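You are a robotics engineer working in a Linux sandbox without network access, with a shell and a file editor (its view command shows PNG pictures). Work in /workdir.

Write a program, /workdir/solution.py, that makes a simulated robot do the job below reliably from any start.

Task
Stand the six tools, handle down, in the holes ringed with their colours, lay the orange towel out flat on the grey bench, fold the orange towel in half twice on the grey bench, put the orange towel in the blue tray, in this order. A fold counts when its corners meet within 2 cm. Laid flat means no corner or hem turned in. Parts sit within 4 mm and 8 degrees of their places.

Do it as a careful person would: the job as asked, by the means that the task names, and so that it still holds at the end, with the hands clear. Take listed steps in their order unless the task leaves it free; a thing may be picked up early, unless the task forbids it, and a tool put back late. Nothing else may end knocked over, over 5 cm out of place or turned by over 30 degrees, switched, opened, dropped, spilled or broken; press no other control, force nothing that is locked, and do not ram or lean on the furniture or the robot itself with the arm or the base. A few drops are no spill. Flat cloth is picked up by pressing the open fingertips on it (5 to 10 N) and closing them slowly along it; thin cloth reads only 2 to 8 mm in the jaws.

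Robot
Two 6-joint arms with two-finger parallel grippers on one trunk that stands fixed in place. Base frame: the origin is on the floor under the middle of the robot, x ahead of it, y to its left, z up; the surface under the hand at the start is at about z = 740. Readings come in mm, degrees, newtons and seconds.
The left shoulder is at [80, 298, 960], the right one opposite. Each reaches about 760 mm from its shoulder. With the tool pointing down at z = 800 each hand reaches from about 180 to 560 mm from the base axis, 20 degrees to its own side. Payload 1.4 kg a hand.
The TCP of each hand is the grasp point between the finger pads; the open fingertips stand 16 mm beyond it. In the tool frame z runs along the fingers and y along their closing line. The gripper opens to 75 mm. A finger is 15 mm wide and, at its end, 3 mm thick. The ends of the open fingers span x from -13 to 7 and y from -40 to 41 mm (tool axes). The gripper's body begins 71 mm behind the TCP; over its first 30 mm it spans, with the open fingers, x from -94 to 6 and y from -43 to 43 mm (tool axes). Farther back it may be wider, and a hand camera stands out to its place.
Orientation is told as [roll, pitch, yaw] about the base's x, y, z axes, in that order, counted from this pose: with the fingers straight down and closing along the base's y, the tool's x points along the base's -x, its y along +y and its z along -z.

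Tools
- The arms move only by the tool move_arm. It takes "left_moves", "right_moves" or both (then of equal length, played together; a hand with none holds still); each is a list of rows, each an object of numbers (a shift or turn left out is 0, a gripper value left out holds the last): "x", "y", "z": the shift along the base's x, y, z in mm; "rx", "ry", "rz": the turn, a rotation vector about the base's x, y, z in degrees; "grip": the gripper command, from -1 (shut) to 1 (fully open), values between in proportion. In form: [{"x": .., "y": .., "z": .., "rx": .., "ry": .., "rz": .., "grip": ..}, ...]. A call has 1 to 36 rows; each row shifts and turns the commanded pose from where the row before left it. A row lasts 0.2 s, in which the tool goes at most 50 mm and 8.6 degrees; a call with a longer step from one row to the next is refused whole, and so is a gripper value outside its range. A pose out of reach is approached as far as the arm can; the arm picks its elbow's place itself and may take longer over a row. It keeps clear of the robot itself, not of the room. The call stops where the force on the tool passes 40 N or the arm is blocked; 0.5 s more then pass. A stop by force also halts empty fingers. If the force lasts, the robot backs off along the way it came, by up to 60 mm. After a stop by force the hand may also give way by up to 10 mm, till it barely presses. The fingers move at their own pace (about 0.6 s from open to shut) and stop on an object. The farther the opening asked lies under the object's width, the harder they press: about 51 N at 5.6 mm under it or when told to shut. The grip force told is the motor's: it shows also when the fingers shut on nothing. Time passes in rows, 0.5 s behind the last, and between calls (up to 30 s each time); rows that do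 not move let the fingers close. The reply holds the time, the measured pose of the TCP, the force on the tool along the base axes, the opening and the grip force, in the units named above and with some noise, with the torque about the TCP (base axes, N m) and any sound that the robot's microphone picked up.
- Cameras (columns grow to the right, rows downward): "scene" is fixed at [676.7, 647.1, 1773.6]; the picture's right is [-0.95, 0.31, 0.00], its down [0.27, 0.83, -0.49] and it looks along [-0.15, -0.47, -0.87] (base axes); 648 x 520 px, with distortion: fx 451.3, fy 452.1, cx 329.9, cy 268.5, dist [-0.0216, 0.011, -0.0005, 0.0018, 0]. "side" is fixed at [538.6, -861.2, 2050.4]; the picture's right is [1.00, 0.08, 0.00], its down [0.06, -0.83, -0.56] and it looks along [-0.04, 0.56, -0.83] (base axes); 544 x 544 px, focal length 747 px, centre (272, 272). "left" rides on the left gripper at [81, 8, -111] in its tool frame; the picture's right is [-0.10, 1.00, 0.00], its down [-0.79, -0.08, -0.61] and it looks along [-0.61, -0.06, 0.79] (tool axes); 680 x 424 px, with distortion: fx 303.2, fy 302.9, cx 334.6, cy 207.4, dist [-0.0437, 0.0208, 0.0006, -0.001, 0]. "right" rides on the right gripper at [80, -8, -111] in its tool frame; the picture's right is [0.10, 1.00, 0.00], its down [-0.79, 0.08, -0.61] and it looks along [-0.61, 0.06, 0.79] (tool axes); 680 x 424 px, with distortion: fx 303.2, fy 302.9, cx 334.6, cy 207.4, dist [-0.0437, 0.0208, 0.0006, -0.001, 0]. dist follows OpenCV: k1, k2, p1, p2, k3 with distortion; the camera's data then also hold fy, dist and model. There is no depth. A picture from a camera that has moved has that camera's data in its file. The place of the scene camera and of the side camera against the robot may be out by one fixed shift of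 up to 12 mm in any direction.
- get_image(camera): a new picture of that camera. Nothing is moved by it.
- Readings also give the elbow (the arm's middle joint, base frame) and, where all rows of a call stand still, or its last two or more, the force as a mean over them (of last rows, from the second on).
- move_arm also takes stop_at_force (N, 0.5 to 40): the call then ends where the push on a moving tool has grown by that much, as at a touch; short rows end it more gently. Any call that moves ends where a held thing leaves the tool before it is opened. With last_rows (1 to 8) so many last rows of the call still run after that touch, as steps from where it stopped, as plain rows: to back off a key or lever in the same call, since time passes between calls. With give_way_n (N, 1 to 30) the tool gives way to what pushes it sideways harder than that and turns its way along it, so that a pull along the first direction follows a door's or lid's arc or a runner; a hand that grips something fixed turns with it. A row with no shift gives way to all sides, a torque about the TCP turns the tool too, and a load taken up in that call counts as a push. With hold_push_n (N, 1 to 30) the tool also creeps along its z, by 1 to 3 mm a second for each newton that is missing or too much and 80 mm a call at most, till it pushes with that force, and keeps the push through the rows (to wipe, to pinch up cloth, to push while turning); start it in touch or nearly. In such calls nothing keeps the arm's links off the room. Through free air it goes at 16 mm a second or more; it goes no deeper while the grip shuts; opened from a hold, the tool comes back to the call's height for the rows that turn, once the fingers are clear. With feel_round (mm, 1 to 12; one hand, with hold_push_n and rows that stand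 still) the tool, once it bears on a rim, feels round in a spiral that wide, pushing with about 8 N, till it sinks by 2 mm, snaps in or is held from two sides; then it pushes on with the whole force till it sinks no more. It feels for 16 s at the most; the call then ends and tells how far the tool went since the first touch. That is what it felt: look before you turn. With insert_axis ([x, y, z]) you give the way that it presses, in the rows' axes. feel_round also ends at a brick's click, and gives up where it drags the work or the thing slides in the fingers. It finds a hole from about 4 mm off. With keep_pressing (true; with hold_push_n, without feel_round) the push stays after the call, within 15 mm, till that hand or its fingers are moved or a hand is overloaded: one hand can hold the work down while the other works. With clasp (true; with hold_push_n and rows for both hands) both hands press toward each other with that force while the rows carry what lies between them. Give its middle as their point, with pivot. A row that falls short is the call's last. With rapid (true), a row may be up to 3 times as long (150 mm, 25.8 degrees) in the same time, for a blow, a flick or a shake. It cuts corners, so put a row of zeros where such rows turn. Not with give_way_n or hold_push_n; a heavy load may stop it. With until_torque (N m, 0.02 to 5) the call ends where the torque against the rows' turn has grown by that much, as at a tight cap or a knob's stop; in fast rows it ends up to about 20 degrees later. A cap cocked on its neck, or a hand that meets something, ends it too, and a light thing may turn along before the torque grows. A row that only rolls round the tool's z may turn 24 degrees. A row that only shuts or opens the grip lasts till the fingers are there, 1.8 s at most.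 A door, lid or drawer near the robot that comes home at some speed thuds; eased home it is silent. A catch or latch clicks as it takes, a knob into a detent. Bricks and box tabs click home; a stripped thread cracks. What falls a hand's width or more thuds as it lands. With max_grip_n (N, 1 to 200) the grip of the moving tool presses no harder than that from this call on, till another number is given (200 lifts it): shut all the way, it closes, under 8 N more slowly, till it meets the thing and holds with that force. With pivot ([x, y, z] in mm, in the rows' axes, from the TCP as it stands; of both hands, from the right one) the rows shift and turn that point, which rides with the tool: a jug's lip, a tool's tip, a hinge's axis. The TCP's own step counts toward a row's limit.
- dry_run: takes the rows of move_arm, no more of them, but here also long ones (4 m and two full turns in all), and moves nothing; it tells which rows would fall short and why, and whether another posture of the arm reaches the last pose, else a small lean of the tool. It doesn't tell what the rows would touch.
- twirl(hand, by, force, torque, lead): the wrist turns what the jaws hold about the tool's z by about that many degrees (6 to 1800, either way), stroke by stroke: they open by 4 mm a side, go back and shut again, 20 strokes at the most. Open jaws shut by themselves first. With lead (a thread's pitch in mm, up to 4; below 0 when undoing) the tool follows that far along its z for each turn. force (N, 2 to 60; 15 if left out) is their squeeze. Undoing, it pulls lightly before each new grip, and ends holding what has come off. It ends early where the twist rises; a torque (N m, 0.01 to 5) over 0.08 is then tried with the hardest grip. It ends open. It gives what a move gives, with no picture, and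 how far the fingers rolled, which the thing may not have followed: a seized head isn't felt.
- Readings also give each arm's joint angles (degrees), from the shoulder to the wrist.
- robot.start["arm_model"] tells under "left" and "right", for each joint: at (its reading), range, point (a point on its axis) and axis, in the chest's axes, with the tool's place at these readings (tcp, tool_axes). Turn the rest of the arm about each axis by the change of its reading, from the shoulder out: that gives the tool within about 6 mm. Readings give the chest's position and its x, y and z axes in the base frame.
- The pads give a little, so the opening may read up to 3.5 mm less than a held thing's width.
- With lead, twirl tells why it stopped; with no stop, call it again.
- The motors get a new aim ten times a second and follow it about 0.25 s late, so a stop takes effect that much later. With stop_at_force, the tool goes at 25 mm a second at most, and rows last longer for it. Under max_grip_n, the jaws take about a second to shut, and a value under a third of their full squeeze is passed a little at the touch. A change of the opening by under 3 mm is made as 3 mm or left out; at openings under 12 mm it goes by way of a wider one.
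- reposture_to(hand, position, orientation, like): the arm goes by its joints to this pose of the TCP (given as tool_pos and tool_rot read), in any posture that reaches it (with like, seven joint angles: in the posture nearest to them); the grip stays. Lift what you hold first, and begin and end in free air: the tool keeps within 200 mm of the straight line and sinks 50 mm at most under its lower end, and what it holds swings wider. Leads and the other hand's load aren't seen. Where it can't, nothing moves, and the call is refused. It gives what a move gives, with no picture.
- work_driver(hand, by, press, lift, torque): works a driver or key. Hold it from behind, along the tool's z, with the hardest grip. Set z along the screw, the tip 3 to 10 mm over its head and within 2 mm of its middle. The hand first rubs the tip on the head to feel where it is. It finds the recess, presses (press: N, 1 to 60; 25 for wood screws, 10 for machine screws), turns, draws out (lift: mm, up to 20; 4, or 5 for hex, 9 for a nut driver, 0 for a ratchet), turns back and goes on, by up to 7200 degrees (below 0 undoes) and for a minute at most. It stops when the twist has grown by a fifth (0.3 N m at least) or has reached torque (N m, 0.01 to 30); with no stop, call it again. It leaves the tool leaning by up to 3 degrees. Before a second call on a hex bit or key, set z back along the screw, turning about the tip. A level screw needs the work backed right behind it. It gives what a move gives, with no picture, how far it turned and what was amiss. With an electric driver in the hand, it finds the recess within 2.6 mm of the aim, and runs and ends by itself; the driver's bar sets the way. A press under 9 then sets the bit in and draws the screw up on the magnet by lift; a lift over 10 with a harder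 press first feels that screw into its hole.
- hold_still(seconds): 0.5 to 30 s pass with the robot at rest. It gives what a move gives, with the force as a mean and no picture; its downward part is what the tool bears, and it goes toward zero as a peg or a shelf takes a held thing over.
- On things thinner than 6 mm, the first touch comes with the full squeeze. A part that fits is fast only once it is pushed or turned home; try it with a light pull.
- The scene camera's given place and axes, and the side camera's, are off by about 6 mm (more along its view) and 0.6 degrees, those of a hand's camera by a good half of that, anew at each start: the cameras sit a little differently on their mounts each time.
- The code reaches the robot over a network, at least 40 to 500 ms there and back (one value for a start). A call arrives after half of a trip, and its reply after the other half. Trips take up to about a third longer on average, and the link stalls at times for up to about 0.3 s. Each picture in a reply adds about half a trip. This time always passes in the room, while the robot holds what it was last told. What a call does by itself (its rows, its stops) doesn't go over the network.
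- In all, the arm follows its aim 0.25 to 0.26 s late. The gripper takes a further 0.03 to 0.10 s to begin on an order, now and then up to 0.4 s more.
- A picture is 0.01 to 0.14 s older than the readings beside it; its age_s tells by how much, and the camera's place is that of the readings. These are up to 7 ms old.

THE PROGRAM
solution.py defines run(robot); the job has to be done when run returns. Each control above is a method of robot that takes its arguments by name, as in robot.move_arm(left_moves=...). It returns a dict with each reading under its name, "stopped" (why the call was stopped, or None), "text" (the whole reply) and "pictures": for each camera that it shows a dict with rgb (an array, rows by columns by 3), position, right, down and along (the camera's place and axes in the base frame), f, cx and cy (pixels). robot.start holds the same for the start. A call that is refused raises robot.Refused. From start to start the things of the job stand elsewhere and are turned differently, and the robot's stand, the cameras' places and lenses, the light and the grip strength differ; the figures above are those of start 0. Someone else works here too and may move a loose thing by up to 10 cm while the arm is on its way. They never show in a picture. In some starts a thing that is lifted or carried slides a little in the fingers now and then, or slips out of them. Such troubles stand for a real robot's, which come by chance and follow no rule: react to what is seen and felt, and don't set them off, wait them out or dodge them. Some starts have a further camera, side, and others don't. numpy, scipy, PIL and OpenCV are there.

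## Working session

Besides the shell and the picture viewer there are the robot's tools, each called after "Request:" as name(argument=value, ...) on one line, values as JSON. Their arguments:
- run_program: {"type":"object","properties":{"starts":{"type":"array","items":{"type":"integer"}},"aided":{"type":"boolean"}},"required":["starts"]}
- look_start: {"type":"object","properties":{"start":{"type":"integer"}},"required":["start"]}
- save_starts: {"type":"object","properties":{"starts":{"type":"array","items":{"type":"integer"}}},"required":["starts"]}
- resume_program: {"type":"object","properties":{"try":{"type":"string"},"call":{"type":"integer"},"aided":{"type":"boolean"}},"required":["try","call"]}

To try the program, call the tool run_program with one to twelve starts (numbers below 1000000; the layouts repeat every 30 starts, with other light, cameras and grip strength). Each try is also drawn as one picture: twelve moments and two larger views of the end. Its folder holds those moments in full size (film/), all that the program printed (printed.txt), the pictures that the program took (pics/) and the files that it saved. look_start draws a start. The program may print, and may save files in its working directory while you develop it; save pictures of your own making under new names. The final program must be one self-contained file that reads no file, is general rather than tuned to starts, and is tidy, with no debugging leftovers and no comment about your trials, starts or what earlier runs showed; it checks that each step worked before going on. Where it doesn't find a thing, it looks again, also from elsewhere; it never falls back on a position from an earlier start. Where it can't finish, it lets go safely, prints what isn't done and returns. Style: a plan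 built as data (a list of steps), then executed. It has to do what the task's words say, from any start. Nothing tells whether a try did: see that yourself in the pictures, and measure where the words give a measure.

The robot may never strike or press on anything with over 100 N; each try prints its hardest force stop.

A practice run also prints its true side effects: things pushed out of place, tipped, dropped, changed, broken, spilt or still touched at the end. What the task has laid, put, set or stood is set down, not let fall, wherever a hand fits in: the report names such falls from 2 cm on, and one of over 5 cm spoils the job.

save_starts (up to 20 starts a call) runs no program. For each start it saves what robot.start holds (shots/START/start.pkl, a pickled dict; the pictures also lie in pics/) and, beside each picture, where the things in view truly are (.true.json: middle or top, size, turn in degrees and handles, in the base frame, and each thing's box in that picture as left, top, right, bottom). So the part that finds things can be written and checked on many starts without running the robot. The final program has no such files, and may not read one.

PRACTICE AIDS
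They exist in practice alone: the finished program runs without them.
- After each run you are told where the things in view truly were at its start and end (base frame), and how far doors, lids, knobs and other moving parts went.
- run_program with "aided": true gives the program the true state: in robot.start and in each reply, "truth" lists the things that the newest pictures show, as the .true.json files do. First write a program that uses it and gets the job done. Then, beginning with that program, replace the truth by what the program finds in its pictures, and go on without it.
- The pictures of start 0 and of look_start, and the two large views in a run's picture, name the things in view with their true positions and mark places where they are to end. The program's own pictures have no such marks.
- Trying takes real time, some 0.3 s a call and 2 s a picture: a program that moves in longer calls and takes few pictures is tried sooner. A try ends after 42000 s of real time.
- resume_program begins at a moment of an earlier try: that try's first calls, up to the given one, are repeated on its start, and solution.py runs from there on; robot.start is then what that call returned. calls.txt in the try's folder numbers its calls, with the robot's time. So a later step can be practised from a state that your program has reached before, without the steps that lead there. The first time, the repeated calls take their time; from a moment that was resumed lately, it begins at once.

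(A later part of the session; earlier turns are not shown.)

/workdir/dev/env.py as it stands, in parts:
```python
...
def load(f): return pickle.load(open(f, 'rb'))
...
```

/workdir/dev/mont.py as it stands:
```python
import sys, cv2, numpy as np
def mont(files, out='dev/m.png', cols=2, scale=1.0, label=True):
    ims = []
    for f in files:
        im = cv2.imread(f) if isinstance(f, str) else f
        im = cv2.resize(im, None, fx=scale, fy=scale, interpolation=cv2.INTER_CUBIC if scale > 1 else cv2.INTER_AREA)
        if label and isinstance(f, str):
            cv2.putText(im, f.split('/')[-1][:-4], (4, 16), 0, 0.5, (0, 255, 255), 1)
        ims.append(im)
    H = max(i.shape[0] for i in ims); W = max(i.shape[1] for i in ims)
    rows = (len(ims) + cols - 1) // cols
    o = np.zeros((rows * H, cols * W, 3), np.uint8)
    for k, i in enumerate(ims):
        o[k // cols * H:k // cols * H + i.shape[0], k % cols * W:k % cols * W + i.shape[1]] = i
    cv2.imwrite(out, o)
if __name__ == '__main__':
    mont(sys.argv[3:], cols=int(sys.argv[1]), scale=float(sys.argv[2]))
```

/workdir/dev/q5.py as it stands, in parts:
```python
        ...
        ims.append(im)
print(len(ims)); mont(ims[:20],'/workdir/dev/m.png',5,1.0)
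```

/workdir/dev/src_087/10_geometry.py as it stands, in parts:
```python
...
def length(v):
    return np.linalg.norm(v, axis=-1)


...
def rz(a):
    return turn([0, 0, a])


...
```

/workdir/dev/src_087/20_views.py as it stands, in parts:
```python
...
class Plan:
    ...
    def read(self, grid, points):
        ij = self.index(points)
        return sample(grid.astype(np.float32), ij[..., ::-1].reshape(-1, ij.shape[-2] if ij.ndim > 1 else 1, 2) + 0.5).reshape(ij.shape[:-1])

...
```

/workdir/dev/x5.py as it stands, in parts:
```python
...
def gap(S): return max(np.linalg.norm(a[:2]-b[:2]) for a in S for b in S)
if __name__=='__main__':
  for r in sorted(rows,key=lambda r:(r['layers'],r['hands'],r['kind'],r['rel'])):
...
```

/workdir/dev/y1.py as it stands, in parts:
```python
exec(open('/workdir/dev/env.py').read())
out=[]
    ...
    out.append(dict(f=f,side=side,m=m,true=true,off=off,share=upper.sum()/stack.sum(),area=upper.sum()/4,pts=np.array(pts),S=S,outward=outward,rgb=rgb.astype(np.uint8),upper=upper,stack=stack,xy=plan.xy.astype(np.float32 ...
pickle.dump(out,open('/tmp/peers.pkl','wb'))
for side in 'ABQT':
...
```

```bash
cd /workdir/dev; cat > y2.py <<'EOF'
exec(open('/workdir/dev/env.py').read())
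out=pickle.load(open('/tmp/peers.pkl','rb'))
def draw_(o):
    im=np.clip(o['rgb'].astype(float)*1.15,0,255).astype(np.uint8).copy()
    xy=o['xy']; 
    def px(p):
        d=length(xy-p[:2]); i=np.unravel_index(d.argmin(),d.shape); return int(i[1]),int(i[0])
    c,_=cv2.findContours(o['upper'].astype(np.uint8),cv2.RETR_EXTERNAL,cv2.CHAIN_APPROX_NONE); cv2.drawContours(im,c,-1,(255,255,255),1)
    for k,p in enumerate(o['pts']): cv2.circle(im,px(p),2,[(255,255,0),(0,255,0),(0,255,0),(0,255,0),(0,255,255)][k],-1)
    S=o['S']
    if o['side'] in 'QT':
        for k,n in enumerate(('A1','A2','B1','B2')):
            q=px(S[k,:2]-S[0,:2]+o['pts'][-1]); cv2.drawMarker(im,q,[(0,0,255),(0,0,0),(255,0,255),(255,0,0)][k],cv2.MARKER_CROSS,5)
    cv2.putText(im,o['f'][14:-9]+' m%.0f t%.0f'%(o['m'],o['true']),(2,12),0,.4,(255,255,255))
    cv2.putText(im,str((S[:,2]-S[0,2]).astype(int)),(2,26),0,.4,(255,255,255))
    return im
if __name__=='__main__':
    sel=[o for o in out if eval(sys.argv[1])]
    print(len(sel)); mont([draw_(o) for o in sel][:20],'/workdir/dev/m.png',4,1.3)
EOF
python3 y2.py "o['side'] in 'QT' and o['m']<=19.5 and o['true']>20.05 or o['side']=='B' and o['m']<20 and o['true']>30"
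```

```text
18
```

View /workdir/dev/m.png

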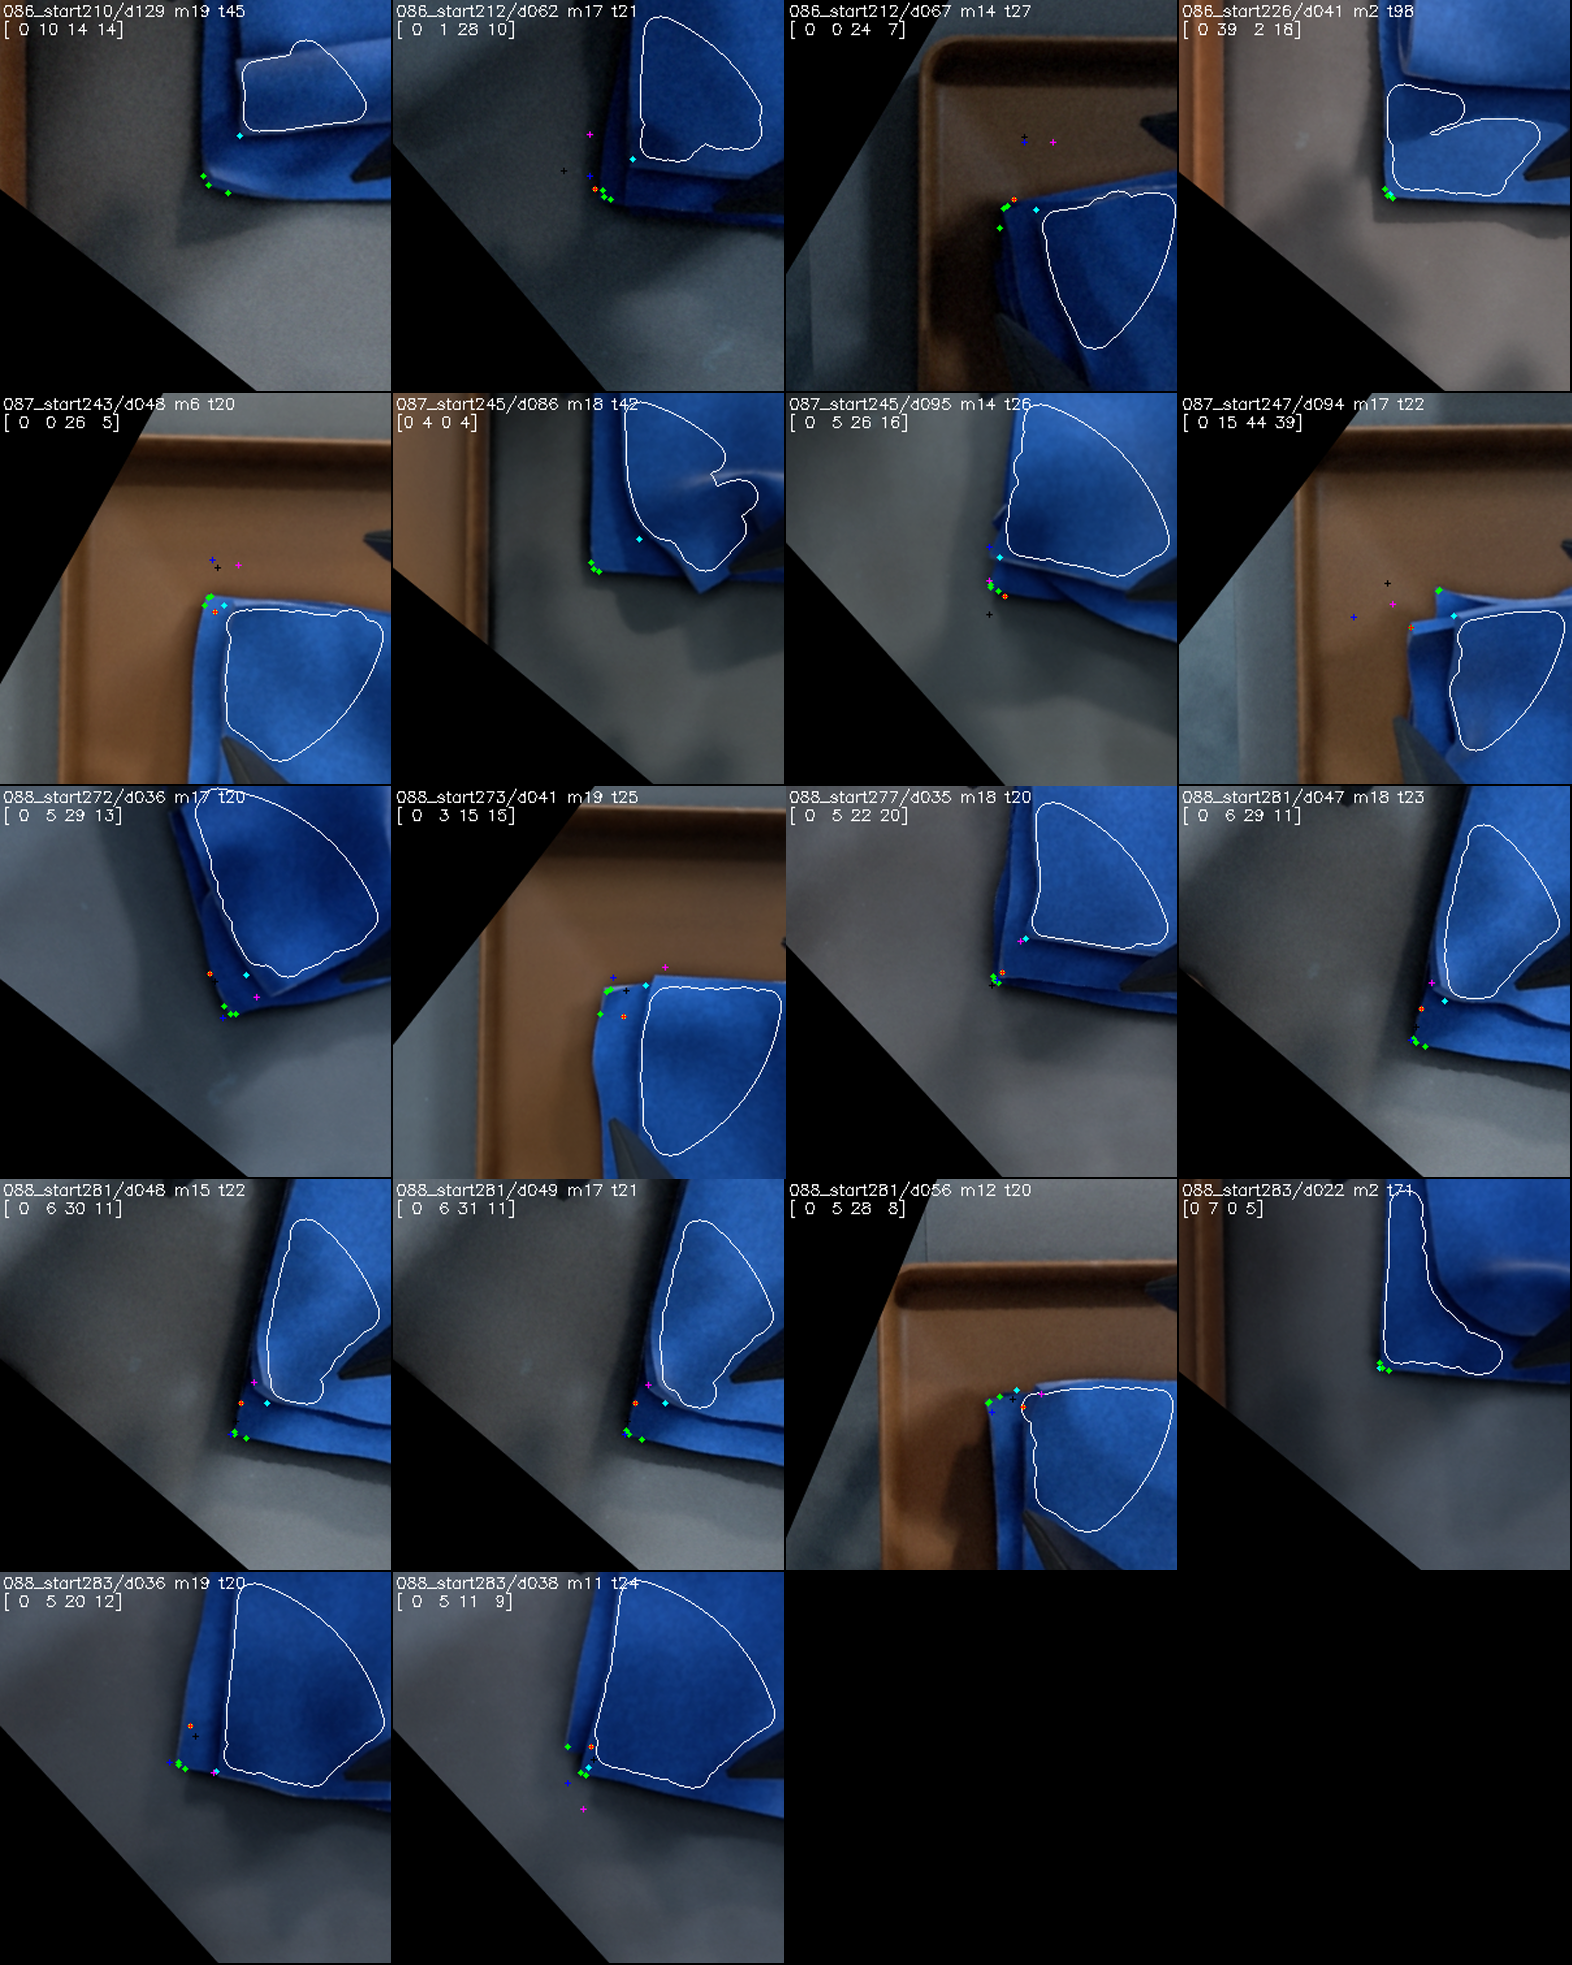

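```bash
cd /workdir/dev; cat > y3.py <<'EOF'
exec(open('/workdir/dev/env.py').read())
out=pickle.load(open('/tmp/peers.pkl','rb'))
B=[o for o in out if o['side']=='B' and o['true']<32 and o['share']>.46]
T=np.array([o['off'][:2]@rz(o['outward']+45)[:2,:2] for o in B])
for k in (1,2):
    M=np.array([(o['pts'][0]-o['pts'][k])@rz(o['outward']+45)[:2,:2] for o in B])
    print(k,'err mean',(M-T).mean(0),'sd',(M-T).std(0),'true',T.mean(0),T.std(0))
for side in 'QT':
  Q=[o for o in out if o['side']==side and o['true']<35]
  for name,t,m in (('B1-A1',lambda S:S[2]-S[0],lambda p:p[0]-p[4]),('B1-B2',lambda S:S[2]-S[3],lambda p:p[0]-p[2]),('B1-mid',lambda S:S[2]-S[[0,1,3]].mean(0),lambda p:p[0]-p[[2,4]].mean(0))):
    T=np.array([t(o['S'])[:2]@rz(o['outward']+45)[:2,:2] for o in Q]);M=np.array([m(o['pts'])@rz(o['outward']+45)[:2,:2] for o in Q])
    print(side,name,'err',(M-T).mean(0),(M-T).std(0),'true',T.mean(0),T.std(0))
  print([(round(o['m']),round(cdist(o['pts'][1:],o['pts'][1:]).max()),round(cdist(o['S'][[0,1,3],:2],o['S'][[0,1,3],:2]).max())) for o in Q if o['m']>17.5])
EOF
python3 y3.py; cat src/50_survey.py | sed -n 1,110p; cat src/72_tray.py
```

```text
1 err mean [0.5 1.2] sd [2.4 2. ] true [ 2.8 16.8] [6.8 3.8]
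2 err mean [-1.5  0.3] sd [3.1 2.3] true [ 2.8 16.8] [6.8 3.8]
Q B1-A1 err [-0.6  3. ] [4.6 3.7] true [-3.9  1.8] [9.1 7.3]
Q B1-B2 err [-1.   2.3] [4.5 4.4] true [-13.5   1.3] [7.8 7.8]
Q B1-mid err [-0.3  2.6] [4.1 3.2] true [-9.2  1.6] [7.9 6.6]
[(18, 16, 13), (99, 5, 19), (99, 16, 14), (24, 21, 21), (24, 25, 21), (20, 18, 17), (21, 22, 16), (29, 31, 21), (25, 14, 11), (24, 26, 24), (25, 20, 15), (21, 21, 15), (22, 23, 20), (18, 17, 11), (18, 15, 11), (27, 29, 11), (23, 24, 11), (27, 29, 11), (20, 12, 24), (23, 8, 22), (19, 20, 20), (23, 19, 18), (18, 14, 15), (19, 13, 15), (23, 13, 14), (22, 13, 14), (25, 13, 15), (99, 10, 5), (99, 9, 6), (99, 9, 6), (22, 17, 13), (21, 11, 8), (27, 26, 12), (26, 26, 9), (18, 4, 6), (99, 5, 7), (18, 4, 7), (19, 4, 6), (30, 16, 13), (18, 14, 13), (23, 16, 8), (24, 18, 17), (25, 19, 16), (19, 17, 16)]


# ---------------------------------------------------------------- what stands on the bench

PLATFORM = (0, 0, 828), (168, 435, 35)  # middle and half size of the slab that the arms stand on
TRAY_HALF, TRAY_WALL, TRAY_TOP, TRAY_FLOOR = np.array([150.0, 120.0]), 6.0, 30.0, 4.0


def box_gap(points, centre, half):
    outside = abs(points - centre) - half
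    return length(np.maximum(outside, 0)) + np.minimum(outside.max(-1), 0)


def tool_gap(points, handle):
    end, axis = handle
    s = np.clip((points - end) @ axis, 0, TOOL_LENGTH)
    return length(points - end - np.outer(s, axis)) - np.where(s > HANDLE_LENGTH + 15, HEAD_RADIUS, HANDLE_RADIUS)


def level_pose(xy, yaw):
    return at_height(xy, BENCH), rz(yaw)


class Fixture:
    """A rigid thing with a frame of its own, which pictures of its edges keep up to date."""
    middle = np.zeros(3)

    def __init__(self, pose):
        self.pose = pose

    @property
    def yaw(self):
        return heading(self.pose[1][:, 0])

    def to_base(self, points):
        return self.pose[0] + np.asarray(points, float) @ self.pose[1].T

    def to_local(self, points):
        return (np.asarray(points, float) - self.pose[0]) @ self.pose[1]

    def placed(self, pose):
        return chain(self.pose, pose)

    def anchor(self, view, guesses=()):
        """The thing's frame as the view shows it, or None; it is sought where it was and at the guessed frames."""
        trials = [(self.pose, 3.0, 0.5, (6, 4, 3, 2)), (self.pose, 4.0, 0.5, (16, 10, 6, 4, 3, 2))]
        trials += [(guess, 12.0, 1.5, (12, 8, 5, 3, 2)) for guess in guesses]
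        best = (None, None, 0, 0.0)
        for frame, shift, twist, reaches in trials:
            fit = fit_camera(view, chain(undo(frame), view.pose), np.repeat([shift, twist], 3), self.edges, reaches)
            best = max(best, fit, key=lambda f: f[2])
            if best[3] > 0.85:
                break
        pose, _, agree, share = best
        frame = chain(view.pose, undo(pose)) if agree >= 22 and share > 0.5 else None
        LOG('   anchor', type(self).__name__, view.name, agree, share, frame and frame[0] + frame[1] @ self.middle - self.to_base(self.middle))
        if frame and agree >= 50:
            R = rz(heading(frame[1][:, 0]))
            self.pose = frame[0] + (frame[1] - R) @ self.middle, R
        return frame


class Board(Fixture):
    """The board: which tool belongs in which notch, and where the tools lie that do not stand yet."""

    def __init__(self, pose, notches):
        super().__init__(pose)
        self.notches = notches
        self.lying = {colour: self.in_notch(colour) for colour in COLOURS}

    def in_notch(self, colour):
        return np.array([NOTCH_X[self.notches[colour]], HANDLE_END_Y, NOTCH_Z]), np.array([0.0, -1.0, 0.0])

    def edges(self, eye):
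        return board_edges(eye, self.lying)

    def gap(self, points, but=None):
        points = self.to_local(points)
        return np.min([box_gap(points, (0, 0, 0), (*BOARD_HALF, BOARD_TOP)), box_gap(points, (STAND_X, 0, 0), (*STAND_HALF, STAND_TOP))]
                      + [box_gap(points, (-40, y, 0), (130, 4, RAIL_TOP)) for y in RAIL_Y]
                      + [tool_gap(points, handle) for colour, handle in self.lying.items() if colour != but], axis=0)


class Stand(Fixture):
    """The stand, in the frame that the board has while the stand is at its place on it."""
    middle = np.array([STAND_X, 0.0, STAND_TOP])

    def __init__(self, pose, rings):
        super().__init__(pose)
        self.rings, self.filled = rings, set()

    def hole(self, colour):
        return hole_place(self.rings[colour])

    def in_hole(self, colour):
        return self.hole(colour) - HOLE_DEPTH * UP, UP

    def edges(self, eye):
        return stand_edges(eye, self.rings)

    def gap(self, points):
        points = self.to_local(points)
        return np.min([box_gap(points, (STAND_X, 0, 0), (*STAND_HALF, STAND_TOP))] + [tool_gap(points, self.in_hole(c)) for c in self.filled], axis=0)


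class Tray(Fixture):
    """The tray, in a frame on the bench under its middle, x along its length; its place is x, y and heading."""

    def __init__(self, place):
        super().__init__(level_pose(place, place[2]))


# ---------------------------------------------------------------- making room between the board and the tray

WALL_OPENING = 40.0
NEAREST_TRAY = 400.0  # nearer to the robot, the hand has no room to lay the towel into it


def find_tray(scene, views):
    """Finds the tray in the views or, failing that, from several places of the right hand."""
    for xy in ((450, -320), (330, -300), (560, -330), (450, -150), (450, -480), None):
        if fit_tray(scene, views):
            return scene.book_tray()
        views = [look(scene, 'right')] if xy and look_at(scene.rig, scene.rig.right, at_height(xy, BENCH), 430) else []
    raise Failure('the tray is not in view')


def wall_grip(scene, goal, towel):
    """The hand's pose, in the tray's frame, that takes a wall clear of the towel and can take it to the goal."""
    tray, arm, options = scene.tray, scene.rig.right, []
    for normal, (out, half) in zip((0, 90, 180, 270), (TRAY_HALF, TRAY_HALF[::-1]) * 2):
        for s in np.arange(-120, 121, 20):
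            point = (out - TRAY_WALL / 2) * along(normal) + s * along(normal + 90)
            near_towel = (length(towel.cells - tray.to_base(point)[:2]) < 45).any()
            options += [(0.15 * abs(s) + 0.6 * abs(lean) + 15 * (normal % 180 == 0) + 100 * near_towel, tips_at(point + 13 * UP, hand_axes(normal + yaw, lean)))
                        for yaw in (-90, 90) for lean in (0, 10, 20, 30, -10) if abs(s) < half - 25]
    for _, grip in sorted(options, key=lambda option: option[0]):
        poses = [raised(chain(frame, grip), lift) for frame in (tray.pose, goal) for lift in (0, 70)]
        if all(arm.slack(pose) > SLACK_WANTED for pose in poses) and all(scene.room(arm, pose, WALL_OPENING, but=tray) > 12 for pose in poses):
            return grip
    raise Failure('the hand cannot get at the tray')


def shift_tray(scene, goal, towel):
    """Slides the tray by its wall to the goal."""
    rig, arm, before = scene.rig, scene.rig.right, scene.tray
    change = np.append(goal.place[:2] - before.place[:2], wrap(goal.yaw - before.yaw, 180))
    grip = wall_grip(scene, Tray(before.place + change).pose, towel)
    travel(scene, {arm: raised(scene.tray.placed(grip), 70)}, {arm: WALL_OPENING}, rest=4)
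    view = look(scene, 'right')
    DUMP('wall', [view])
    seen = fit_tray(scene, [view]) or fit_tray(scene, [view] + [look(scene, name) for name in rig.fixed])
    if not seen or length(scene.tray.pose[0] - before.pose[0]) > 40 or abs(scene.tray.yaw - before.yaw) > 10:
        raise Failure('the tray has moved')
    tray, goal, scene.tray_touched = scene.tray, Tray(scene.tray.place + change), True
    rig.move({arm: [raised(tray.placed(grip), 30)]}, speed=90, rest=2)
    rig.settle({arm: raised(tray.placed(grip), 30)}, 2.5, tries=2)
    rig.move({arm: [tray.placed(grip)]}, speed=50, rest=2)
    rig.grip([arm], [26, 13, 0], rest=2)
    LOG('  wall', arm.width, grip[0], goal.place, arm.force)
    if arm.width < 9:
        held = chain(undo(arm.pose), tray.pose)
        rig.move({arm: [raised(chain(goal.pose, undo(held)), 2)]}, speed=60, rest=3)
        middle, axes = chain(arm.pose, held)
        scene.tray = Tray((*middle[:2], heading(axes[:, 0])))
    let_go(scene, {arm: [2 * UP, 70 * UP]}, 30)


def plan_workplace(scene):
    """Chooses where the towel is to lie; returns the tray as it has to stand for that."""
    board, home = scene.board.to_base(board_outline()), scene.tray_home
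    left, right = min(board[:, 1].min(), scene.stand.to_base(box_corners((STAND_X - 27, -110, 0), (STAND_X + 27, 110, 0)))[:, 1].min()), home.corners[:, 1].max()
    half = TOWEL_WIDTH / 2
    y = min(left - half - 28, max(right + half + 62, 0))
    scene.workplace = np.array([np.clip(min(board[:, 0].min(), home.corners[:, 0].min()) + 8, 245, 272), y])
    LOG('workplace', scene.workplace, left, right, 'moved', scene.tray_moved, TRUTH('blue tray') and (TRUTH('blue tray')['centre'], TRUTH('blue tray')['yaw']))
    x = max(home.place[0], NEAREST_TRAY)
    if right < y - half - 48:
        return Tray((x, *home.place[1:]))
    return Tray((x, min(y - half - 62 - TRAY_HALF[1], home.place[1]), 0))


def make_room(scene):
    """Sees to it that the towel has room to lie flat; returns fresh views of the bench."""
    rig = scene.rig
    for tries in range(5):
        views = overview(scene, [rig.left, rig.right])
        DUMP('over', views)
        find_tray(scene, views[1:3])
        goal = plan_workplace(scene)
        if scene.tray.corners[:, 1].max() < scene.workplace[1] - TOWEL_WIDTH / 2 - 42 and (tries or scene.tray.is_near(goal, 32, 15)):
            return views
        try:
            shift_tray(scene, goal, towel_footprint(views))
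        except Failure as failure:
            LOG('TROUBLE', failure)
    raise Failure('the tray leaves no room for the towel')


def return_tray(scene):
    """Puts the tray back if it had to make much room, or was dragged."""
    rig = scene.rig
    for _ in range(5):
        views = overview(scene, [rig.right])
        find_tray(scene, views[:2])
        LOG('  home', scene.tray_moved)
        if scene.tray.is_near(scene.tray_home, 22, 12):
            return
        try:
            shift_tray(scene, scene.tray_home, towel_footprint(views, BENCH + 15))
        except Failure as failure:
            LOG('TROUBLE', failure)
    raise Failure('the tray is not back in its place')Traceback (most recent call last):
  File "/workdir/dev/y3.py", line 11, in <module>
    T=np.array([t(o['S'])[:2]@rz(o['outward']+45)[:2,:2] for o in Q]);M=np.array([m(o['pts'])@rz(o['outward']+45)[:2,:2] for o in Q])
                                                                                  ~^^^^^^^^^^
  File "/workdir/dev/y3.py", line 10, in <lambda>
    for name,t,m in (('B1-A1',lambda S:S[2]-S[0],lambda p:p[0]-p[4]),('B1-B2',lambda S:S[2]-S[3],lambda p:p[0]-p[2]),('B1-mid',lambda S:S[2]-S[[0,1,3]].mean(0),lambda p:p[0]-p[[2,4]].mean(0))):
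                                                               ~^^^
IndexError: index 4 is out of bounds for axis 0 with size 4
```

```bash
cd /workdir/dev; cat > y4.py <<'EOF'
exec(open('/workdir/dev/env.py').read())
out=pickle.load(open('/tmp/peers.pkl','rb'))
Q=[o for o in out if o['side'] in 'QT' and len(o['pts'])==5]
for o in sorted(Q,key=lambda o:length(o['pts'][4]-o['pts'][2])):
    p,S=o['pts'],o['S']; R=rz(o['outward']+45)[:2,:2]; d=length(p[4]-p[2])
    if d<7.5 or S[1,2]-S[0,2]<3: print(o['f'][14:-9],o['side'],'d %.1f m %.0f true %.0f'%(d,cdist(p,p).max()-1.5,o['true']),'A2',(S[1,:2]-S[0,:2])@R,'z',S[1,2]-S[0,2],'B2',(S[3,:2]-S[0,:2])@R,'B1',(S[2,:2]-S[0,:2])@R,'| top',(p[0]-p[4])@R,'out',(p[2]-p[4])@R)
print([o['f'] for o in out if o['side'] in 'QT' and len(o['pts'])==4])
EOF
python3 y4.py; sed -n 110,310p src/50_survey.py
```

```text
086_start210/d177 Q d 1.3 m 27 true 39 A2 [ 3.9 19.3] z 18.0 B2 [-5.5  8.7] B1 [-25.7  -6.5] | top [-24.8  -7.5] out [0.4 1.2]
088_start275/d062 Q d 2.0 m 37 true 42 A2 [4.  0.4] z 9.0 B2 [-3.5 -4.4] B1 [-36.  -10.9] | top [-33.6  -2.3] out [-0.8  1.9]
088_start275/d058 Q d 2.2 m 16 true 18 A2 [3.  0.3] z 8.0 B2 [-0.7 -3.1] B1 [-14.5   3.5] | top [-11.6   5.9] out [ 2.2 -0.4]
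088_start275/d060 Q d 2.4 m 24 true 25 A2 [3.9 1.4] z 7.0 B2 [-0.7 -3.1] B1 [-20.6  -5.2] | top [-18.6  -3.1] out [2.  1.3]
088_start275/d061 Q d 2.6 m 48 true 50 A2 [4.  0.4] z 7.0 B2 [-0.7 -3.1] B1 [-39.7 -23.4] | top [-37.3 -17. ] out [0.7 2.5]
088_start277/d036 Q d 2.8 m 8 true 9 A2 [ 6.5 -3.2] z 5.0 B2 [ 4.2 -1.5] B1 [0.6 3.1] | top [-5.1  4.6] out [ 0.9 -2.6]
086_start213/d134 Q d 2.9 m 24 true 26 A2 [ 1.3 -8.9] z 4.0 B2 [7.6 3.1] B1 [-18.    5.5] | top [-16.8  12.2] out [ 2.7 -1.2]
088_start275/d059 Q d 3.0 m 17 true 20 A2 [3.  0.3] z 7.0 B2 [-1.7 -3.2] B1 [-15.1   9.4] | top [-13.1  10.8] out [2.5 1.6]
086_start213/d059 Q d 3.4 m 18 true 19 A2 [  6.8 -14.7] z 0.0 B2 [  7.9 -17.6] B1 [-11.2 -14.6] | top [-15.3   2.8] out [ 3.4 -0.2]
088_start277/d038 Q d 3.7 m 18 true 19 A2 [ 6.5 -3.2] z 5.0 B2 [ 4.4 -2.4] B1 [-12.8  -2.7] | top [-17.5  -2.5] out [ 1.3 -3.5]
087_start242/d097 T d 3.9 m 15 true 11 A2 [3. 1.] z 8.0 B2 [ 2. -1.] B1 [-7. -3.] | top [-6.4 -0.8] out [3.9 0.1]
088_start272/d033 Q d 4.1 m 23 true 26 A2 [3.4 1.1] z 5.0 B2 [21.8 -0.2] B1 [-4.2  3.3] | top [-21.8   2.3] out [ 0.9 -4. ]
088_start277/d039 Q d 4.1 m 19 true 19 A2 [ 5.5 -3.3] z 5.0 B2 [ 3.4 -2.6] B1 [-13.5  -4.8] | top [-17.6  -3.5] out [ 1.7 -3.7]
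088_start277/d037 Q d 4.1 m 9 true 9 A2 [ 5.6 -4.3] z 5.0 B2 [ 3.5 -3.6] B1 [-3.7 -2.5] | top [-6.4 -1. ] out [ 3.  -2.8]
088_start277/d035 Q d 4.2 m 18 true 20 A2 [ 5.5 -3.3] z 5.0 B2 [ 3.2 -1.6] B1 [-12.8   5.3] | top [-14.    7.3] out [ 3.3 -2.6]
086_start212/d062 Q d 4.7 m 17 true 21 A2 [ -4.8 -13. ] z 1.0 B2 [-4.6 -2.8] B1 [-20.3  -5.6] | top [-13.7  12.6] out [2.4 4.1]
086_start212/d067 T d 5.1 m 14 true 27 A2 [ -7.7 -23.1] z 0.0 B2 [ -7.4 -21.1] B1 [-18.2 -19.4] | top [-7.6  5.2] out [4.4 2.6]
086_start223/d154 Q d 5.2 m 20 true 20 A2 [ 4.3 -2.6] z 5.0 B2 [10.8 13.1] B1 [-7.6  6.3] | top [-9.1  6.6] out [5.1 1. ]
086_start210/d182 T d 5.8 m 44 true 48 A2 [11.3 12.7] z 13.0 B2 [7.2 6.8] B1 [-29.3 -12.3] | top [-27.9 -19.9] out [ 0.7 -5.8]
087_start243/d048 T d 5.8 m 6 true 20 A2 [  0.3 -17. ] z 0.0 B2 [  2.5 -19.9] B1 [ -7.6 -18.6] | top [-3.4 -3. ] out [ 2.8 -5.1]
088_start276/d035 Q d 6.0 m 26 true 26 A2 [8.9 2.5] z 5.0 B2 [ 2.1 -1.9] B1 [-12.4 -12.7] | top [-11.4 -10.1] out [ 6.  -0.3]
087_start245/d095 Q d 6.4 m 14 true 26 A2 [ 7.8 -4.9] z 5.0 B2 [-17.9  -8.7] B1 [-5.  -6.8] | top [-14.7  -4.2] out [-2.6 -5.9]
087_start246/d051 Q d 6.6 m 33 true 38 A2 [7.  0.5] z 5.0 B2 [ 3.2 -2.8] B1 [-30.9  -2.2] | top [-25.5   1.2] out [6.4 1.5]
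087_start243/d043 Q d 6.8 m 14 true 19 A2 [ 6.  -7.2] z 6.0 B2 [ 6.3 -9.2] B1 [-7.6  4. ] | top [-13.2  -1. ] out [ 1.1 -6.7]
088_start279/d058 Q d 6.9 m 8 true 13 A2 [6.9 0.9] z 16.0 B2 [ 8.8 10.2] B1 [5.4 4.7] | top [2.9 8.8] out [5.7 3.9]
088_start277/d045 T d 7.3 m 30 true 30 A2 [ 2.6 -4.3] z 5.0 B2 [-2.2 -1.8] B1 [-26.6 -13.3] | top [-26.7 -14.4] out [ 2.3 -6.9]
088_start282/d034 Q d 10.7 m 15 true 17 A2 [6.6 4.6] z 1.0 B2 [7.8 2.7] B1 [-7.7  8.4] | top [-3.9  8. ] out [10.6  1.2]
088_start282/d035 Q d 11.6 m 14 true 14 A2 [6.7 3.6] z 2.0 B2 [7.7 3.7] B1 [-6.2  2.5] | top [-1.9  2.4] out [11.5  0.8]
088_start271/d035 Q d 12.2 m 15 true 12 A2 [5.7 6.3] z 2.0 B2 [9.8 5.4] B1 [-1.  1.] | top [0.1 5.9] out [10.5  6.2]
088_start282/d033 Q d 12.3 m 23 true 22 A2 [6.6 4.6] z 1.0 B2 [7.8 2.7] B1 [-13.7   7.9] | top [-9.2 10.4] out [12.2  1.8]
088_start271/d034 Q d 12.5 m 18 true 17 A2 [5.7 6.3] z 2.0 B2 [9.8 5.4] B1 [-7.2  3.7] | top [-7.8  8.2] out [10.5  6.8]
088_start276/d041 T d 13.5 m 26 true 24 A2 [11.6  1.6] z 2.0 B2 [ 5.2 -9.3] B1 [ -6.1 -14. ] | top [ -4.7 -14.8] out [  5.4 -12.3]
087_start249/d085 Q d 13.5 m 21 true 20 A2 [4.9 9.6] z 0.0 B2 [10.  11.2] B1 [-7.   0.6] | top [-6.6  6.3] out [ 8.8 10.2]
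087_start249/d090 T d 14.5 m 19 true 20 A2 [9.9 7.2] z -1.0 B2 [13.9  8.2] B1 [-0.9 -5. ] | top [-0.3 -6.6] out [14.4  1.4]
086_start220/d150 Q d 20.1 m 24 true 21 A2 [15.2  5.7] z 0.0 B2 [18.5 10.4] B1 [ 1.1 11.4] | top [ 7.7 13.6] out [18.9  7. ]
['/workdir/runs/087_start247/d094_peer.pkl', '/workdir/runs/088_start282/d043_peer.pkl']
        super().__init__(level_pose(place, place[2]))
        self.place, self.corners = np.array(place, float), rectangle(self.pose[0], place[2], TRAY_HALF)

    def is_near(self, other, distance, angle):
        return length(self.pose[0] - other.pose[0]) < distance and abs(wrap(self.yaw - other.yaw, 180)) < angle

    def gap(self, points):
        points = self.to_local(points)
        wall = abs(box_gap(points[:, :2], 0, TRAY_HALF - TRAY_WALL / 2)) - TRAY_WALL / 2
        return np.maximum(wall, points[:, 2] - TRAY_TOP)


class Scene:
    """The robot and all that is known about the bench."""

    def __init__(self, robot):
        self.rig = Rig(robot)
        self.board = self.stand = self.tray = None
        self.workplace = np.array([260.0, 0.0])  # the middle of the flat towel's near hem
        self.tray_moved = np.zeros(3)  # the shift and turn that the robot has given the tray
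        self.tray_booked = None  # the tray as it was last seen from afar; close views place it a little differently
        self.tray_touched = False  # whether the robot may have moved it since
        self.towel = None  # its corners, while it lies flat or folded
        self.pickups = 0  # how often it was taken up as a heap
        self.turns = 0  # how often it was slid round since it was folded
        self.open_side = None  # the heading in which its own corners lie, while it is folded
        self.gaps = {}  # how far apart these were last seen in each folded state
        self.trim = self.overshoot = 0.0  # how much farther the second fold is laid, and how far too far it then came to lie
        self.holds = {}  # for each hand with cloth, its axes while the cloth runs from it along the base's x

    def book_tray(self):
        if self.tray_touched:
            self.tray_moved += self.tray.place - self.tray_booked.place
            self.tray_moved[2] = wrap(self.tray_moved[2], 180)
        self.tray_booked, self.tray_touched = self.tray, False

    @property
    def tray_home(self):
        """The tray as it would stand without the robot's doing."""
        return Tray(self.tray_booked.place - self.tray_moved)

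    def gap(self, points, but=None):
        """How far each point is from the rigid things on the bench."""
        return np.min([self.board.gap(points, but)] + [thing.gap(points) for thing in (self.stand, self.tray) if thing and thing is not but], axis=0)

    def clearance(self, points, but=None):
        """The least distance of these points from the bench and the rigid things on it."""
        return min(points[:, 2].min() - BENCH, self.gap(points, but).min())

    def room(self, arm, pose, opening, other=None, but=None):
        """The least distance of an arm from the things, the robot and the other arm; the fingertips may touch the bench."""
        centres, radii = body_of(arm.side, pose, opening)
        gaps = np.minimum(self.gap(centres, but), box_gap(centres, *PLATFORM))
        behind_tips = (centres - pose[0]) @ pose[1][:, 2] < -20
        room = min((gaps - radii).min(), centres[behind_tips, 2].min() - BENCH)
        if other is not None:
            others, sizes = body_of(-arm.side, other, 45)
            apart = cdist(centres, others) - radii[:, None] - sizes
            room = min(room, apart.min() - 6, apart[1:4].min() - 20, apart[:, 1:4].min() - 20)
        return room


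# ---------------------------------------------------------------- finding the board and calibrating on it

def viewing_pose(arm, target, distance, yaw, roll=0.0):
    """A hand pose that shows the target in the free upper half of the picture, as nearly from above as the arm allows."""
    for lean in range(0, 70, 4):
        R = hand_axes(yaw, lean, roll)
        pose = target - distance * R @ unit([-0.43, 0, 0.9]) - R @ arm.mount()[0], R
        if arm.slack(pose) > 6 and pose[0][0] > 200 and pose[0][2] > BENCH + 120:
            return pose
    return None


def sight_board(view, board, stand):
    """The camera's pose against the untouched board from this picture alone, with its information matrix, or None."""
    marks = {c: np.array([end + s * axis for s in np.linspace(8, HANDLE_LENGTH - 8, 8)] + [stand.hole(c) + 10 * along(a) for a in range(0, 360, 60)])
             for c, (end, axis) in board.lying.items() if c != 'black'}
    pose = align_colours(view, chain(undo(board.pose), view.pose), marks)
    for spread, reaches in (((10.0, 1.5), (8, 5, 3) if view.name in SIDES else (4, 3)), ((30.0, 4.0), (3, 2))):
        pose, information, agree, share = fit_camera(view, pose, np.repeat(spread, 3), lambda eye: np.hstack([board.edges(eye), stand.edges(eye)]), reaches)
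    LOG('  sight', view.name, agree, share)
    return (pose, information) if agree > 70 and share > 0.7 else None


def calibrate(rig, place, sightings, fingertips):
    """Fits the board's place, the arms' errors and the fixed cameras to all sightings of the board at once."""
    names = list(rig.arms) + list(rig.fixed)
    spreads = [ARM_ERROR_SPREAD if name in rig.arms else np.repeat([6.0, 0.5], 3) for name in names]
    cuts = np.cumsum([3] + [len(s) for s in spreads])[:-1]
    floor = np.diag(np.repeat([0.7, 0.15], 3) ** 2)
    weights = [np.linalg.cholesky(np.linalg.inv(3 * np.linalg.inv(information) + floor)).T for _, _, information in sightings]

    def misfit(x):
        place, *errors = np.split(x, cuts)
        errors, trial = dict(zip(names, errors)), undo(level_pose(place, place[2]))
        out = [x[3:] / np.concatenate(spreads)]
        for (view, seen, _), weight in zip(sightings, weights):
            e = errors[view.name]
            if view.name in rig.arms:
                arm = rig.arms[view.name]
                pose = chain(trial, arm.camera(forward(arm.side, arm.true_joints(*view.joints, e)), e))
            else:
                pose = chain(trial, nudged(view.pose, e))
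            out.append(weight @ np.append(pose[0] - seen[0], turn_of(pose[1] @ seen[1].T)))
        for view, tips in fingertips:
            out.append((view.project(FINGERTIPS, rig.arms[view.name].mount(errors[view.name])) - tips).ravel() / 0.8)
        return np.concatenate(out)

    solved = least_squares(misfit, np.append(place, np.zeros(sum(map(len, spreads)))), loss='soft_l1', f_scale=2.0, max_nfev=25)
    misses = length(solved.fun[len(solved.x) - 3:][:6 * len(sightings)].reshape(-1, 6))
    if misses.max() > 8 and len(sightings) > 6:
        return calibrate(rig, place, [s for s, miss in zip(sightings, misses) if miss < misses.max()], fingertips)
    place, *errors = np.split(solved.x, cuts)
    return level_pose(place, place[2]), dict(zip(names, errors)), solved.fun


def rest_pose(arm):
    """Raised at its own side, out of the cameras' and the other arm's way."""
    return np.array([260.0, 400.0 * arm.side, 1020.0]), hand_axes(25 * arm.side, 20)


def look_at(rig, arm, target, distance, swerve=0.0):
    """A picture of the target from above by this hand, or None if it is out of the arm's range."""
    poses = (viewing_pose(arm, target, distance, heading(target - arm_base(arm.side)) + swerve - more * arm.side) for more in (0, 45, 90, -45, -90))
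    pose = next((pose for pose in poses if pose), None)
    if pose is None:
        return None
    rig.move({arm: [raised(arm.pose, max(pose[0][2] - arm.pose[0][2], 0)), (at_height(pose[0], max(pose[0][2], BENCH + 215)), pose[1])]}, straight=False, rest=4)
    return rig.look(arm.name)


def withdraw(rig):
    """Raises both hands and takes them to their rest."""
    rig.move({arm: [raised(arm.pose, max(BENCH + 215 - arm.pose[0][2], 0))] for arm in rig.arms.values()}, rest=0)
    rig.move({arm: [rest_pose(arm)] for arm in rig.arms.values()}, straight=False, rest=3)


# Looks at the board by each hand: the place along it, the distance, the hand's heading and its roll.
SURVEY_SHOTS = {'left': ((-20, 330, 0, 0), (20, 260, -45, 10), (60, 250, 30, -12), (-60, 260, 85, 0), (10, 250, 70, -25), (0, 280, 110, 15)),
                'right': ((-20, 430, 55, 0), (30, 380, 25, 20), (0, 380, 95, -10), (-30, 420, 75, 15), (0, 400, 45, -15), (20, 330, 65, 5))}


def locate_board(rig):
    """The rough frame of the board, from the fixed cameras and, if need be, from several places of the left hand."""
    views = [rig.look(name) for name in list(rig.fixed) + ['left']]
    for xy in ((430, 280), (430, 80), (560, 400), None):
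        place, yaw, score = max((search_board(view) for view in views), key=lambda found: found[2])
        if score > 0.45 or xy is None and score > 0.3:
            return level_pose(place, yaw), views
        views += [view for view in [xy and look_at(rig, rig.left, at_height(xy, BENCH), 400)] if view]
    raise Failure('the tool board is not in view')


def survey(scene):
    """Finds the board, reads its colours, looks at it from several sides with each hand, and calibrates."""
    rig = scene.rig
    rig.move({arm: [rest_pose(arm)] for arm in rig.arms.values()}, straight=False, openings=dict.fromkeys(rig.arms.values(), FULL_OPENING), rest=3)
    for attempt in range(3):
        frame, views = locate_board(rig)
        for arm in (rig.right, rig.left):
            for x, distance, yaw, roll in SURVEY_SHOTS[arm.name]:
                pose = viewing_pose(arm, frame[0] + frame[1] @ [x, 0, NOTCH_Z], distance - 25 * attempt, yaw + 7 * attempt, roll)
                if pose is not None:
                    rig.move({arm: [pose]}, straight=False, rest=4)
                    views.append(rig.look(arm.name))
            if arm is rig.right:
                rig.move({arm: [rest_pose(arm)]}, straight=False)
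        if learn_from(scene, views) or attempt == 2 and scene.board:
            return
        withdraw(rig)
    raise Failure('the tool board cannot be made out')


def learn_from(scene, views):
    """Reads the colours' order and calibrates; tells whether each hand saw the board often enough."""
    rig = scene.rig
    found = [(view, *search_board(view)) for view in views if view.name == 'left']
    place = np.median([(*xy, yaw) for _, xy, yaw, _ in found], axis=0)
    amounts = sum(score * (length(xy - place[:2]) < 25) * read_colours(view, xy, yaw) for view, xy, yaw, score in found)
    board, stand = Board(level_pose(place, place[2]), assign_colours(amounts[:, :6])), Stand(None, assign_colours(amounts[:, 6:]))
    sightings = [(view, *seen) for view in views for seen in [sight_board(view, board, stand)] if seen]
    counts = [sum(view.name == name for view, _, _ in sightings) for name in SIDES]
    if counts[0] < 2:
        return False
    fingertips = []
    for arm in rig.arms.values():
        own = [view for view in views if view.name == arm.name]
        tips = find_fingertips(own) if len(own) > 3 else None
        if tips is not None and length(tips - own[0].project(FINGERTIPS, arm.given_mount)).max() < 30:
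            fingertips.append((own[0], tips))
    board.pose, errors, fun = calibrate(rig, place, sightings, fingertips)
    stand.pose, scene.board, scene.stand = board.pose, board, stand
    for name, error in errors.items():
        if name in rig.arms:
            rig.arms[name].errors = error
        else:
            rig.fixed[name] = nudged(rig.fixed[name], error)
    LOG('survey', len(views), ''.join(v.name[0] for v, _, _ in sightings), len(fingertips), board.pose[0], board.yaw, 'cost', (fun ** 2).sum(), len(fun), errors)
    return min(counts) >= 3
```

```bash
cd /workdir; sed -n 436,456p runs/087_start255/log.txt | cut -c1-300; echo; sed -n 575,600p runs/087_start249/log.txt | cut -c1-300
```

```text
 926.4 #446    carry {'l': '57/0/34/59 45/0/45/66 45/0/40/30', 'r': '-57/0/38/59 -45/0/50/73 -45/0/38/30'}
 930.7 #447   TOWARD 3 [245.   0.] | [[295,124,761],[294,-131,763],[641,-198,743],[681,94,743]] 0.95
 932.1 #448    carry {'l': '45/0/41/69', 'r': '-46/0/39/66'}
 933.9 #449    travel 70 0 37.43 55.43
 939.5 #454    tray rs [ 576.9 -343.7] 2.43 [104. 272. 264. 320.] 0.99
 939.5 #454 workplace [245.   0.] 183.67 -218.63 moved [ 0.9  1.4 -0.3] ([591.0, -343.0, 755.0], -87.0)
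 939.5 #454   slab [[254, 139], [251, -147], [628, -202], [672, 96]] [381. 287. 420. 302.] 0.96 lack [12.1  4.5  2.8  8.4] creased 2560.0 | [[276,137,747],[275,-148,757],[641,-198,743],[681,94,743]] 0.96
 939.5 #454 UNFLAT open 0.96 top 763.0 pairs [285. 495. 407. 369. 473. 295.] by height [[0, 0, 743], [-40, -292, 743], [-405, 43, 747], [-406, -242, 757]] tray ([591.0, -343.0, 755.0], -87.0)
 939.5 #454   slab [[254, 139], [251, -147], [628, -202], [672, 96]] [381. 287. 420. 302.] 0.96 lack [12.1  4.5  2.8  8.4] creased 2560.0 | [[276,137,747],[275,-148,757],[641,-198,743],[681,94,743]] 0.96
 939.5 #454   SMOOTH far [627.6  65.6] [630.6 120.6] [ 594.  -162.3] [ 624.5 -110.6] | [[276,137,747],[275,-148,757],[641,-198,743],[681,94,743]] 0.96
 939.5 #454    stages {'l': '-57/32/25/33 -57/32/36/15', 'r': '49/24/43/35 49/24/11/37'}
 939.5 #454    travel 70 0 9.79 27.79
 950.8 #458   pressed 1.5 l [-4.8  1.6 -4. ] [-2.7  1.   3.5] r [-3.6  1.  -4.8] [-3.4 -1.3  1.1] | [[276,136,747],[275,-148,757],[640,-198,743],[683,92,743]] 0.96
 953.2 #459   slid l miss [-3.1 13.5 -1.6] [ 5.3 -3.3  1.7] r miss [5.4 6.4 2.8] [-6.5 -3.3  1.9] | [[277,137,749],[275,-148,757],[660,-156,743],[686,136,743]] 1.0
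 954.8 #460   slid l miss [ 1.   2.9 -2.1] [ 5.2 -3.3  1.3] r miss [-11.3  -5.   -9.2] [-5.8 -3.6  3.4] | [[277,138,748],[277,-149,756],[663,-149,743],[682,146,743]] 0.98
 956.6 #461   REPLY {'stopped': 'stopped in row 4 (right hand): the force on the tool passed its limit at 40 N (the readings are from after the stop); the commanded pose is now the measured one'}
 956.6 #461    travel 70 0 22.34 40.34
 961.8 #466    tray rs [ 577.  -343.9] 2.47 [ 72. 264. 248. 320.] 0.99
 961.8 #466 workplace [245.   0.] 183.67 -218.63 moved [ 1.   1.2 -0.2] ([591.0, -343.0, 755.0], -87.0)
 961.8 #466   slab [[255, 135], [253, -160], [655, -155], [671, 139]] [402. 296. 416. 296.] 0.98 lack [ 8.9 15.   3.5  4.9] creased 164.0 | [[277,138,748],[278,-149,756],[666,-151,743],[681,142,743]] 0.98
 961.8 #466 UNFLAT open 0.98 top 756.0 pairs [287. 485. 404. 388. 497. 293.] by height [[0, 0, 743], [-15, -293, 743], [-404, -4, 748], [-403, -291, 756]] tray ([591.0, -343.0, 755.0], -87.0)

1267.6 #586   PEER 77 left 740.0 2 15.21 [[-6.0, -11.0], [-4.0, -11.0], [2.0, 2.0]] | [[511.0,62.0,755.0],[504.0,65.0,755.0],[525.0,-232.0,745.0],[510.0,-216.0,765.0]]
1267.6 #586   GAPS [19.1 12.4] | [[511.0,62.0,755.0],[504.0,65.0,755.0],[525.0,-232.0,745.0],[510.0,-216.0,765.0]]
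1267.6 #586 DONE fold the towel in half open 0.51 top 765.0 pairs [294. 298.  22.   8. 278. 281.] by height [[0, 0, 745], [-14, 294, 755], [-21, 297, 755], [-15, 16, 765]] tray ([444.0, -402.0, 755.0], -89.0) | [[511.0,62.0,755.0],[504.0,65.0,755.0],[525.0,-232.0,745.0],[510.0,-216.0,765.0]]
1267.6 #586 checkpoint fold the towel in half
1267.6 #586 STEP turn the towel lengthwise
1267.6 #586   TURN -97.65 [19.4 14.3] 126.0 | [[511.0,62.0,755.0],[504.0,65.0,755.0],[525.0,-232.0,745.0],[510.0,-216.0,765.0]]
1267.6 #586    stages {'l': '40/0/38/49 24/0/42/49 8/0/35/49 -7/0/24/49 -24/7/22/48 -40/15/22/47 -56/24/25/43', 'r': '40/0/36/49 24/0/41/49 8/0/47/49 -7/0/52/46 -24/0/56/46 -40/0/50/48 -56/0/38/49'}
1267.6 #586    travel 70 0 33.04 51.04
1281.1 #590   pressed 1.5 l [ 5.1 -5.6 -4.3] [-1.6  1.1  2.4] r [ 0.8 -1.8 -2.1] [-4.6 -1.6  1.1] | [[525,-232,745],[511,62,755],[504,65,755],[510,-216,765]] 0.52
1283.2 #591   slid l miss [3.5 1.4 0.7] [-4.7  1.4  3.4] r miss [ 0.3 -1.2  5.2] [ 4.9  1.2 -0.1] | [[485,-254,745],[550,35,752],[542,39,753],[480,-234,764]] 0.52
1285.3 #592   slid l miss [ 2.8 -0.3  0.7] [-5.4  2.1  2.6] r miss [-1.1  0.7  4.7] [ 4.1  1.3 -0.2] | [[441,-264,745],[585,-5,751],[579,1,752],[442,-243,764]] 0.52
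1287.5 #593   slid l miss [0.4 2.2 0.8] [-6.2  3.   2.3] r miss [2.2 0.4 3.5] [ 3.9  0.9 -1.1] | [[389,-259,745],[607,-57,751],[602,-49,752],[396,-240,763]] 0.52
1289.6 #594   slid l miss [2.  0.1 1.4] [ 3.8 -4.   2.7] r miss [-0.4  4.5  2.5] [ 3.5  0.2 -1.1] | [[349,-243,745],[612,-104,751],[610,-95,752],[360,-226,763]] 0.52
1291.7 #595   slid l miss [-7.4 -5.2 -7.2] [ 1.7 -0.9  0.9] r miss [0.1 2.1 2. ] [ 3.5  0.3 -1.3] | [[315,-213,745],[598,-124,751],[598,-114,752],[328,-198,763]] 0.51
1293.9 #596   slid l miss [-1.6 -7.9  1.5] [ 5.1 -2.8  3.1] r miss [2.  1.6 1.1] [ 3.1  0.3 -1.4] | [[287,-177,745],[581,-151,751],[583,-141,752],[302,-165,763]] 0.51
1295.4 #597   slid l miss [-8.4 10.   0. ] [-4.9  4.   1.9] r miss [-2.4 -0.6 -0.4] [-0.4 -0.8 -1.6] | [[287,-179,745],[581,-154,751],[583,-145,752],[302,-167,762]] 0.51
1296.9 #598    travel 70 0 27.71 45.71
1305.0 #599   REPLY {'stopped': 'stopped in row 33 (left hand): the arm was blocked; the commanded pose is now the measured one'}
1306.1 #600 TROUBLE an arm does not get through | [[287,-179,745],[581,-154,751],[583,-145,752],[302,-167,762]] 0.52 
1312.8 #603    travel 70 0 119.2 137.2
1318.4 #608    tray rs [ 437.1 -407.3] 0.25 [  0.   8. 264. 296.] 0.98
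1318.4 #608   slab [[268, 22], [278, -188], [587, -163], [568, 46]] [310. 211. 300. 211.] 0.72 lack [ 4.2 10.2 13.7 10.8] creased 4252.0 | [[287,-179,745],[581,-154,751],[583,-145,752],[302,-167,762]] 0.52
1318.4 #608 DONE turn the towel lengthwise open 0.52 top 762.0 pairs [295. 298.  19.   9. 279. 282.] by height [[0, 0, 745], [294, 25, 751], [296, 34, 752], [15, 12, 762]] tray ([444.0, -402.0, 755.0], -89.0) | [[581.0,-154.0,751.0],[583.0,-145.0,752.0],[287.0,-179.0,745.0],[302.0,-167.0,762.0]]
1318.4 #608 checkpoint turn the towel lengthwise
1318.4 #608 STEP fold the towel in half again
1318.4 #608    travel 70 0 15.2 33.2
```

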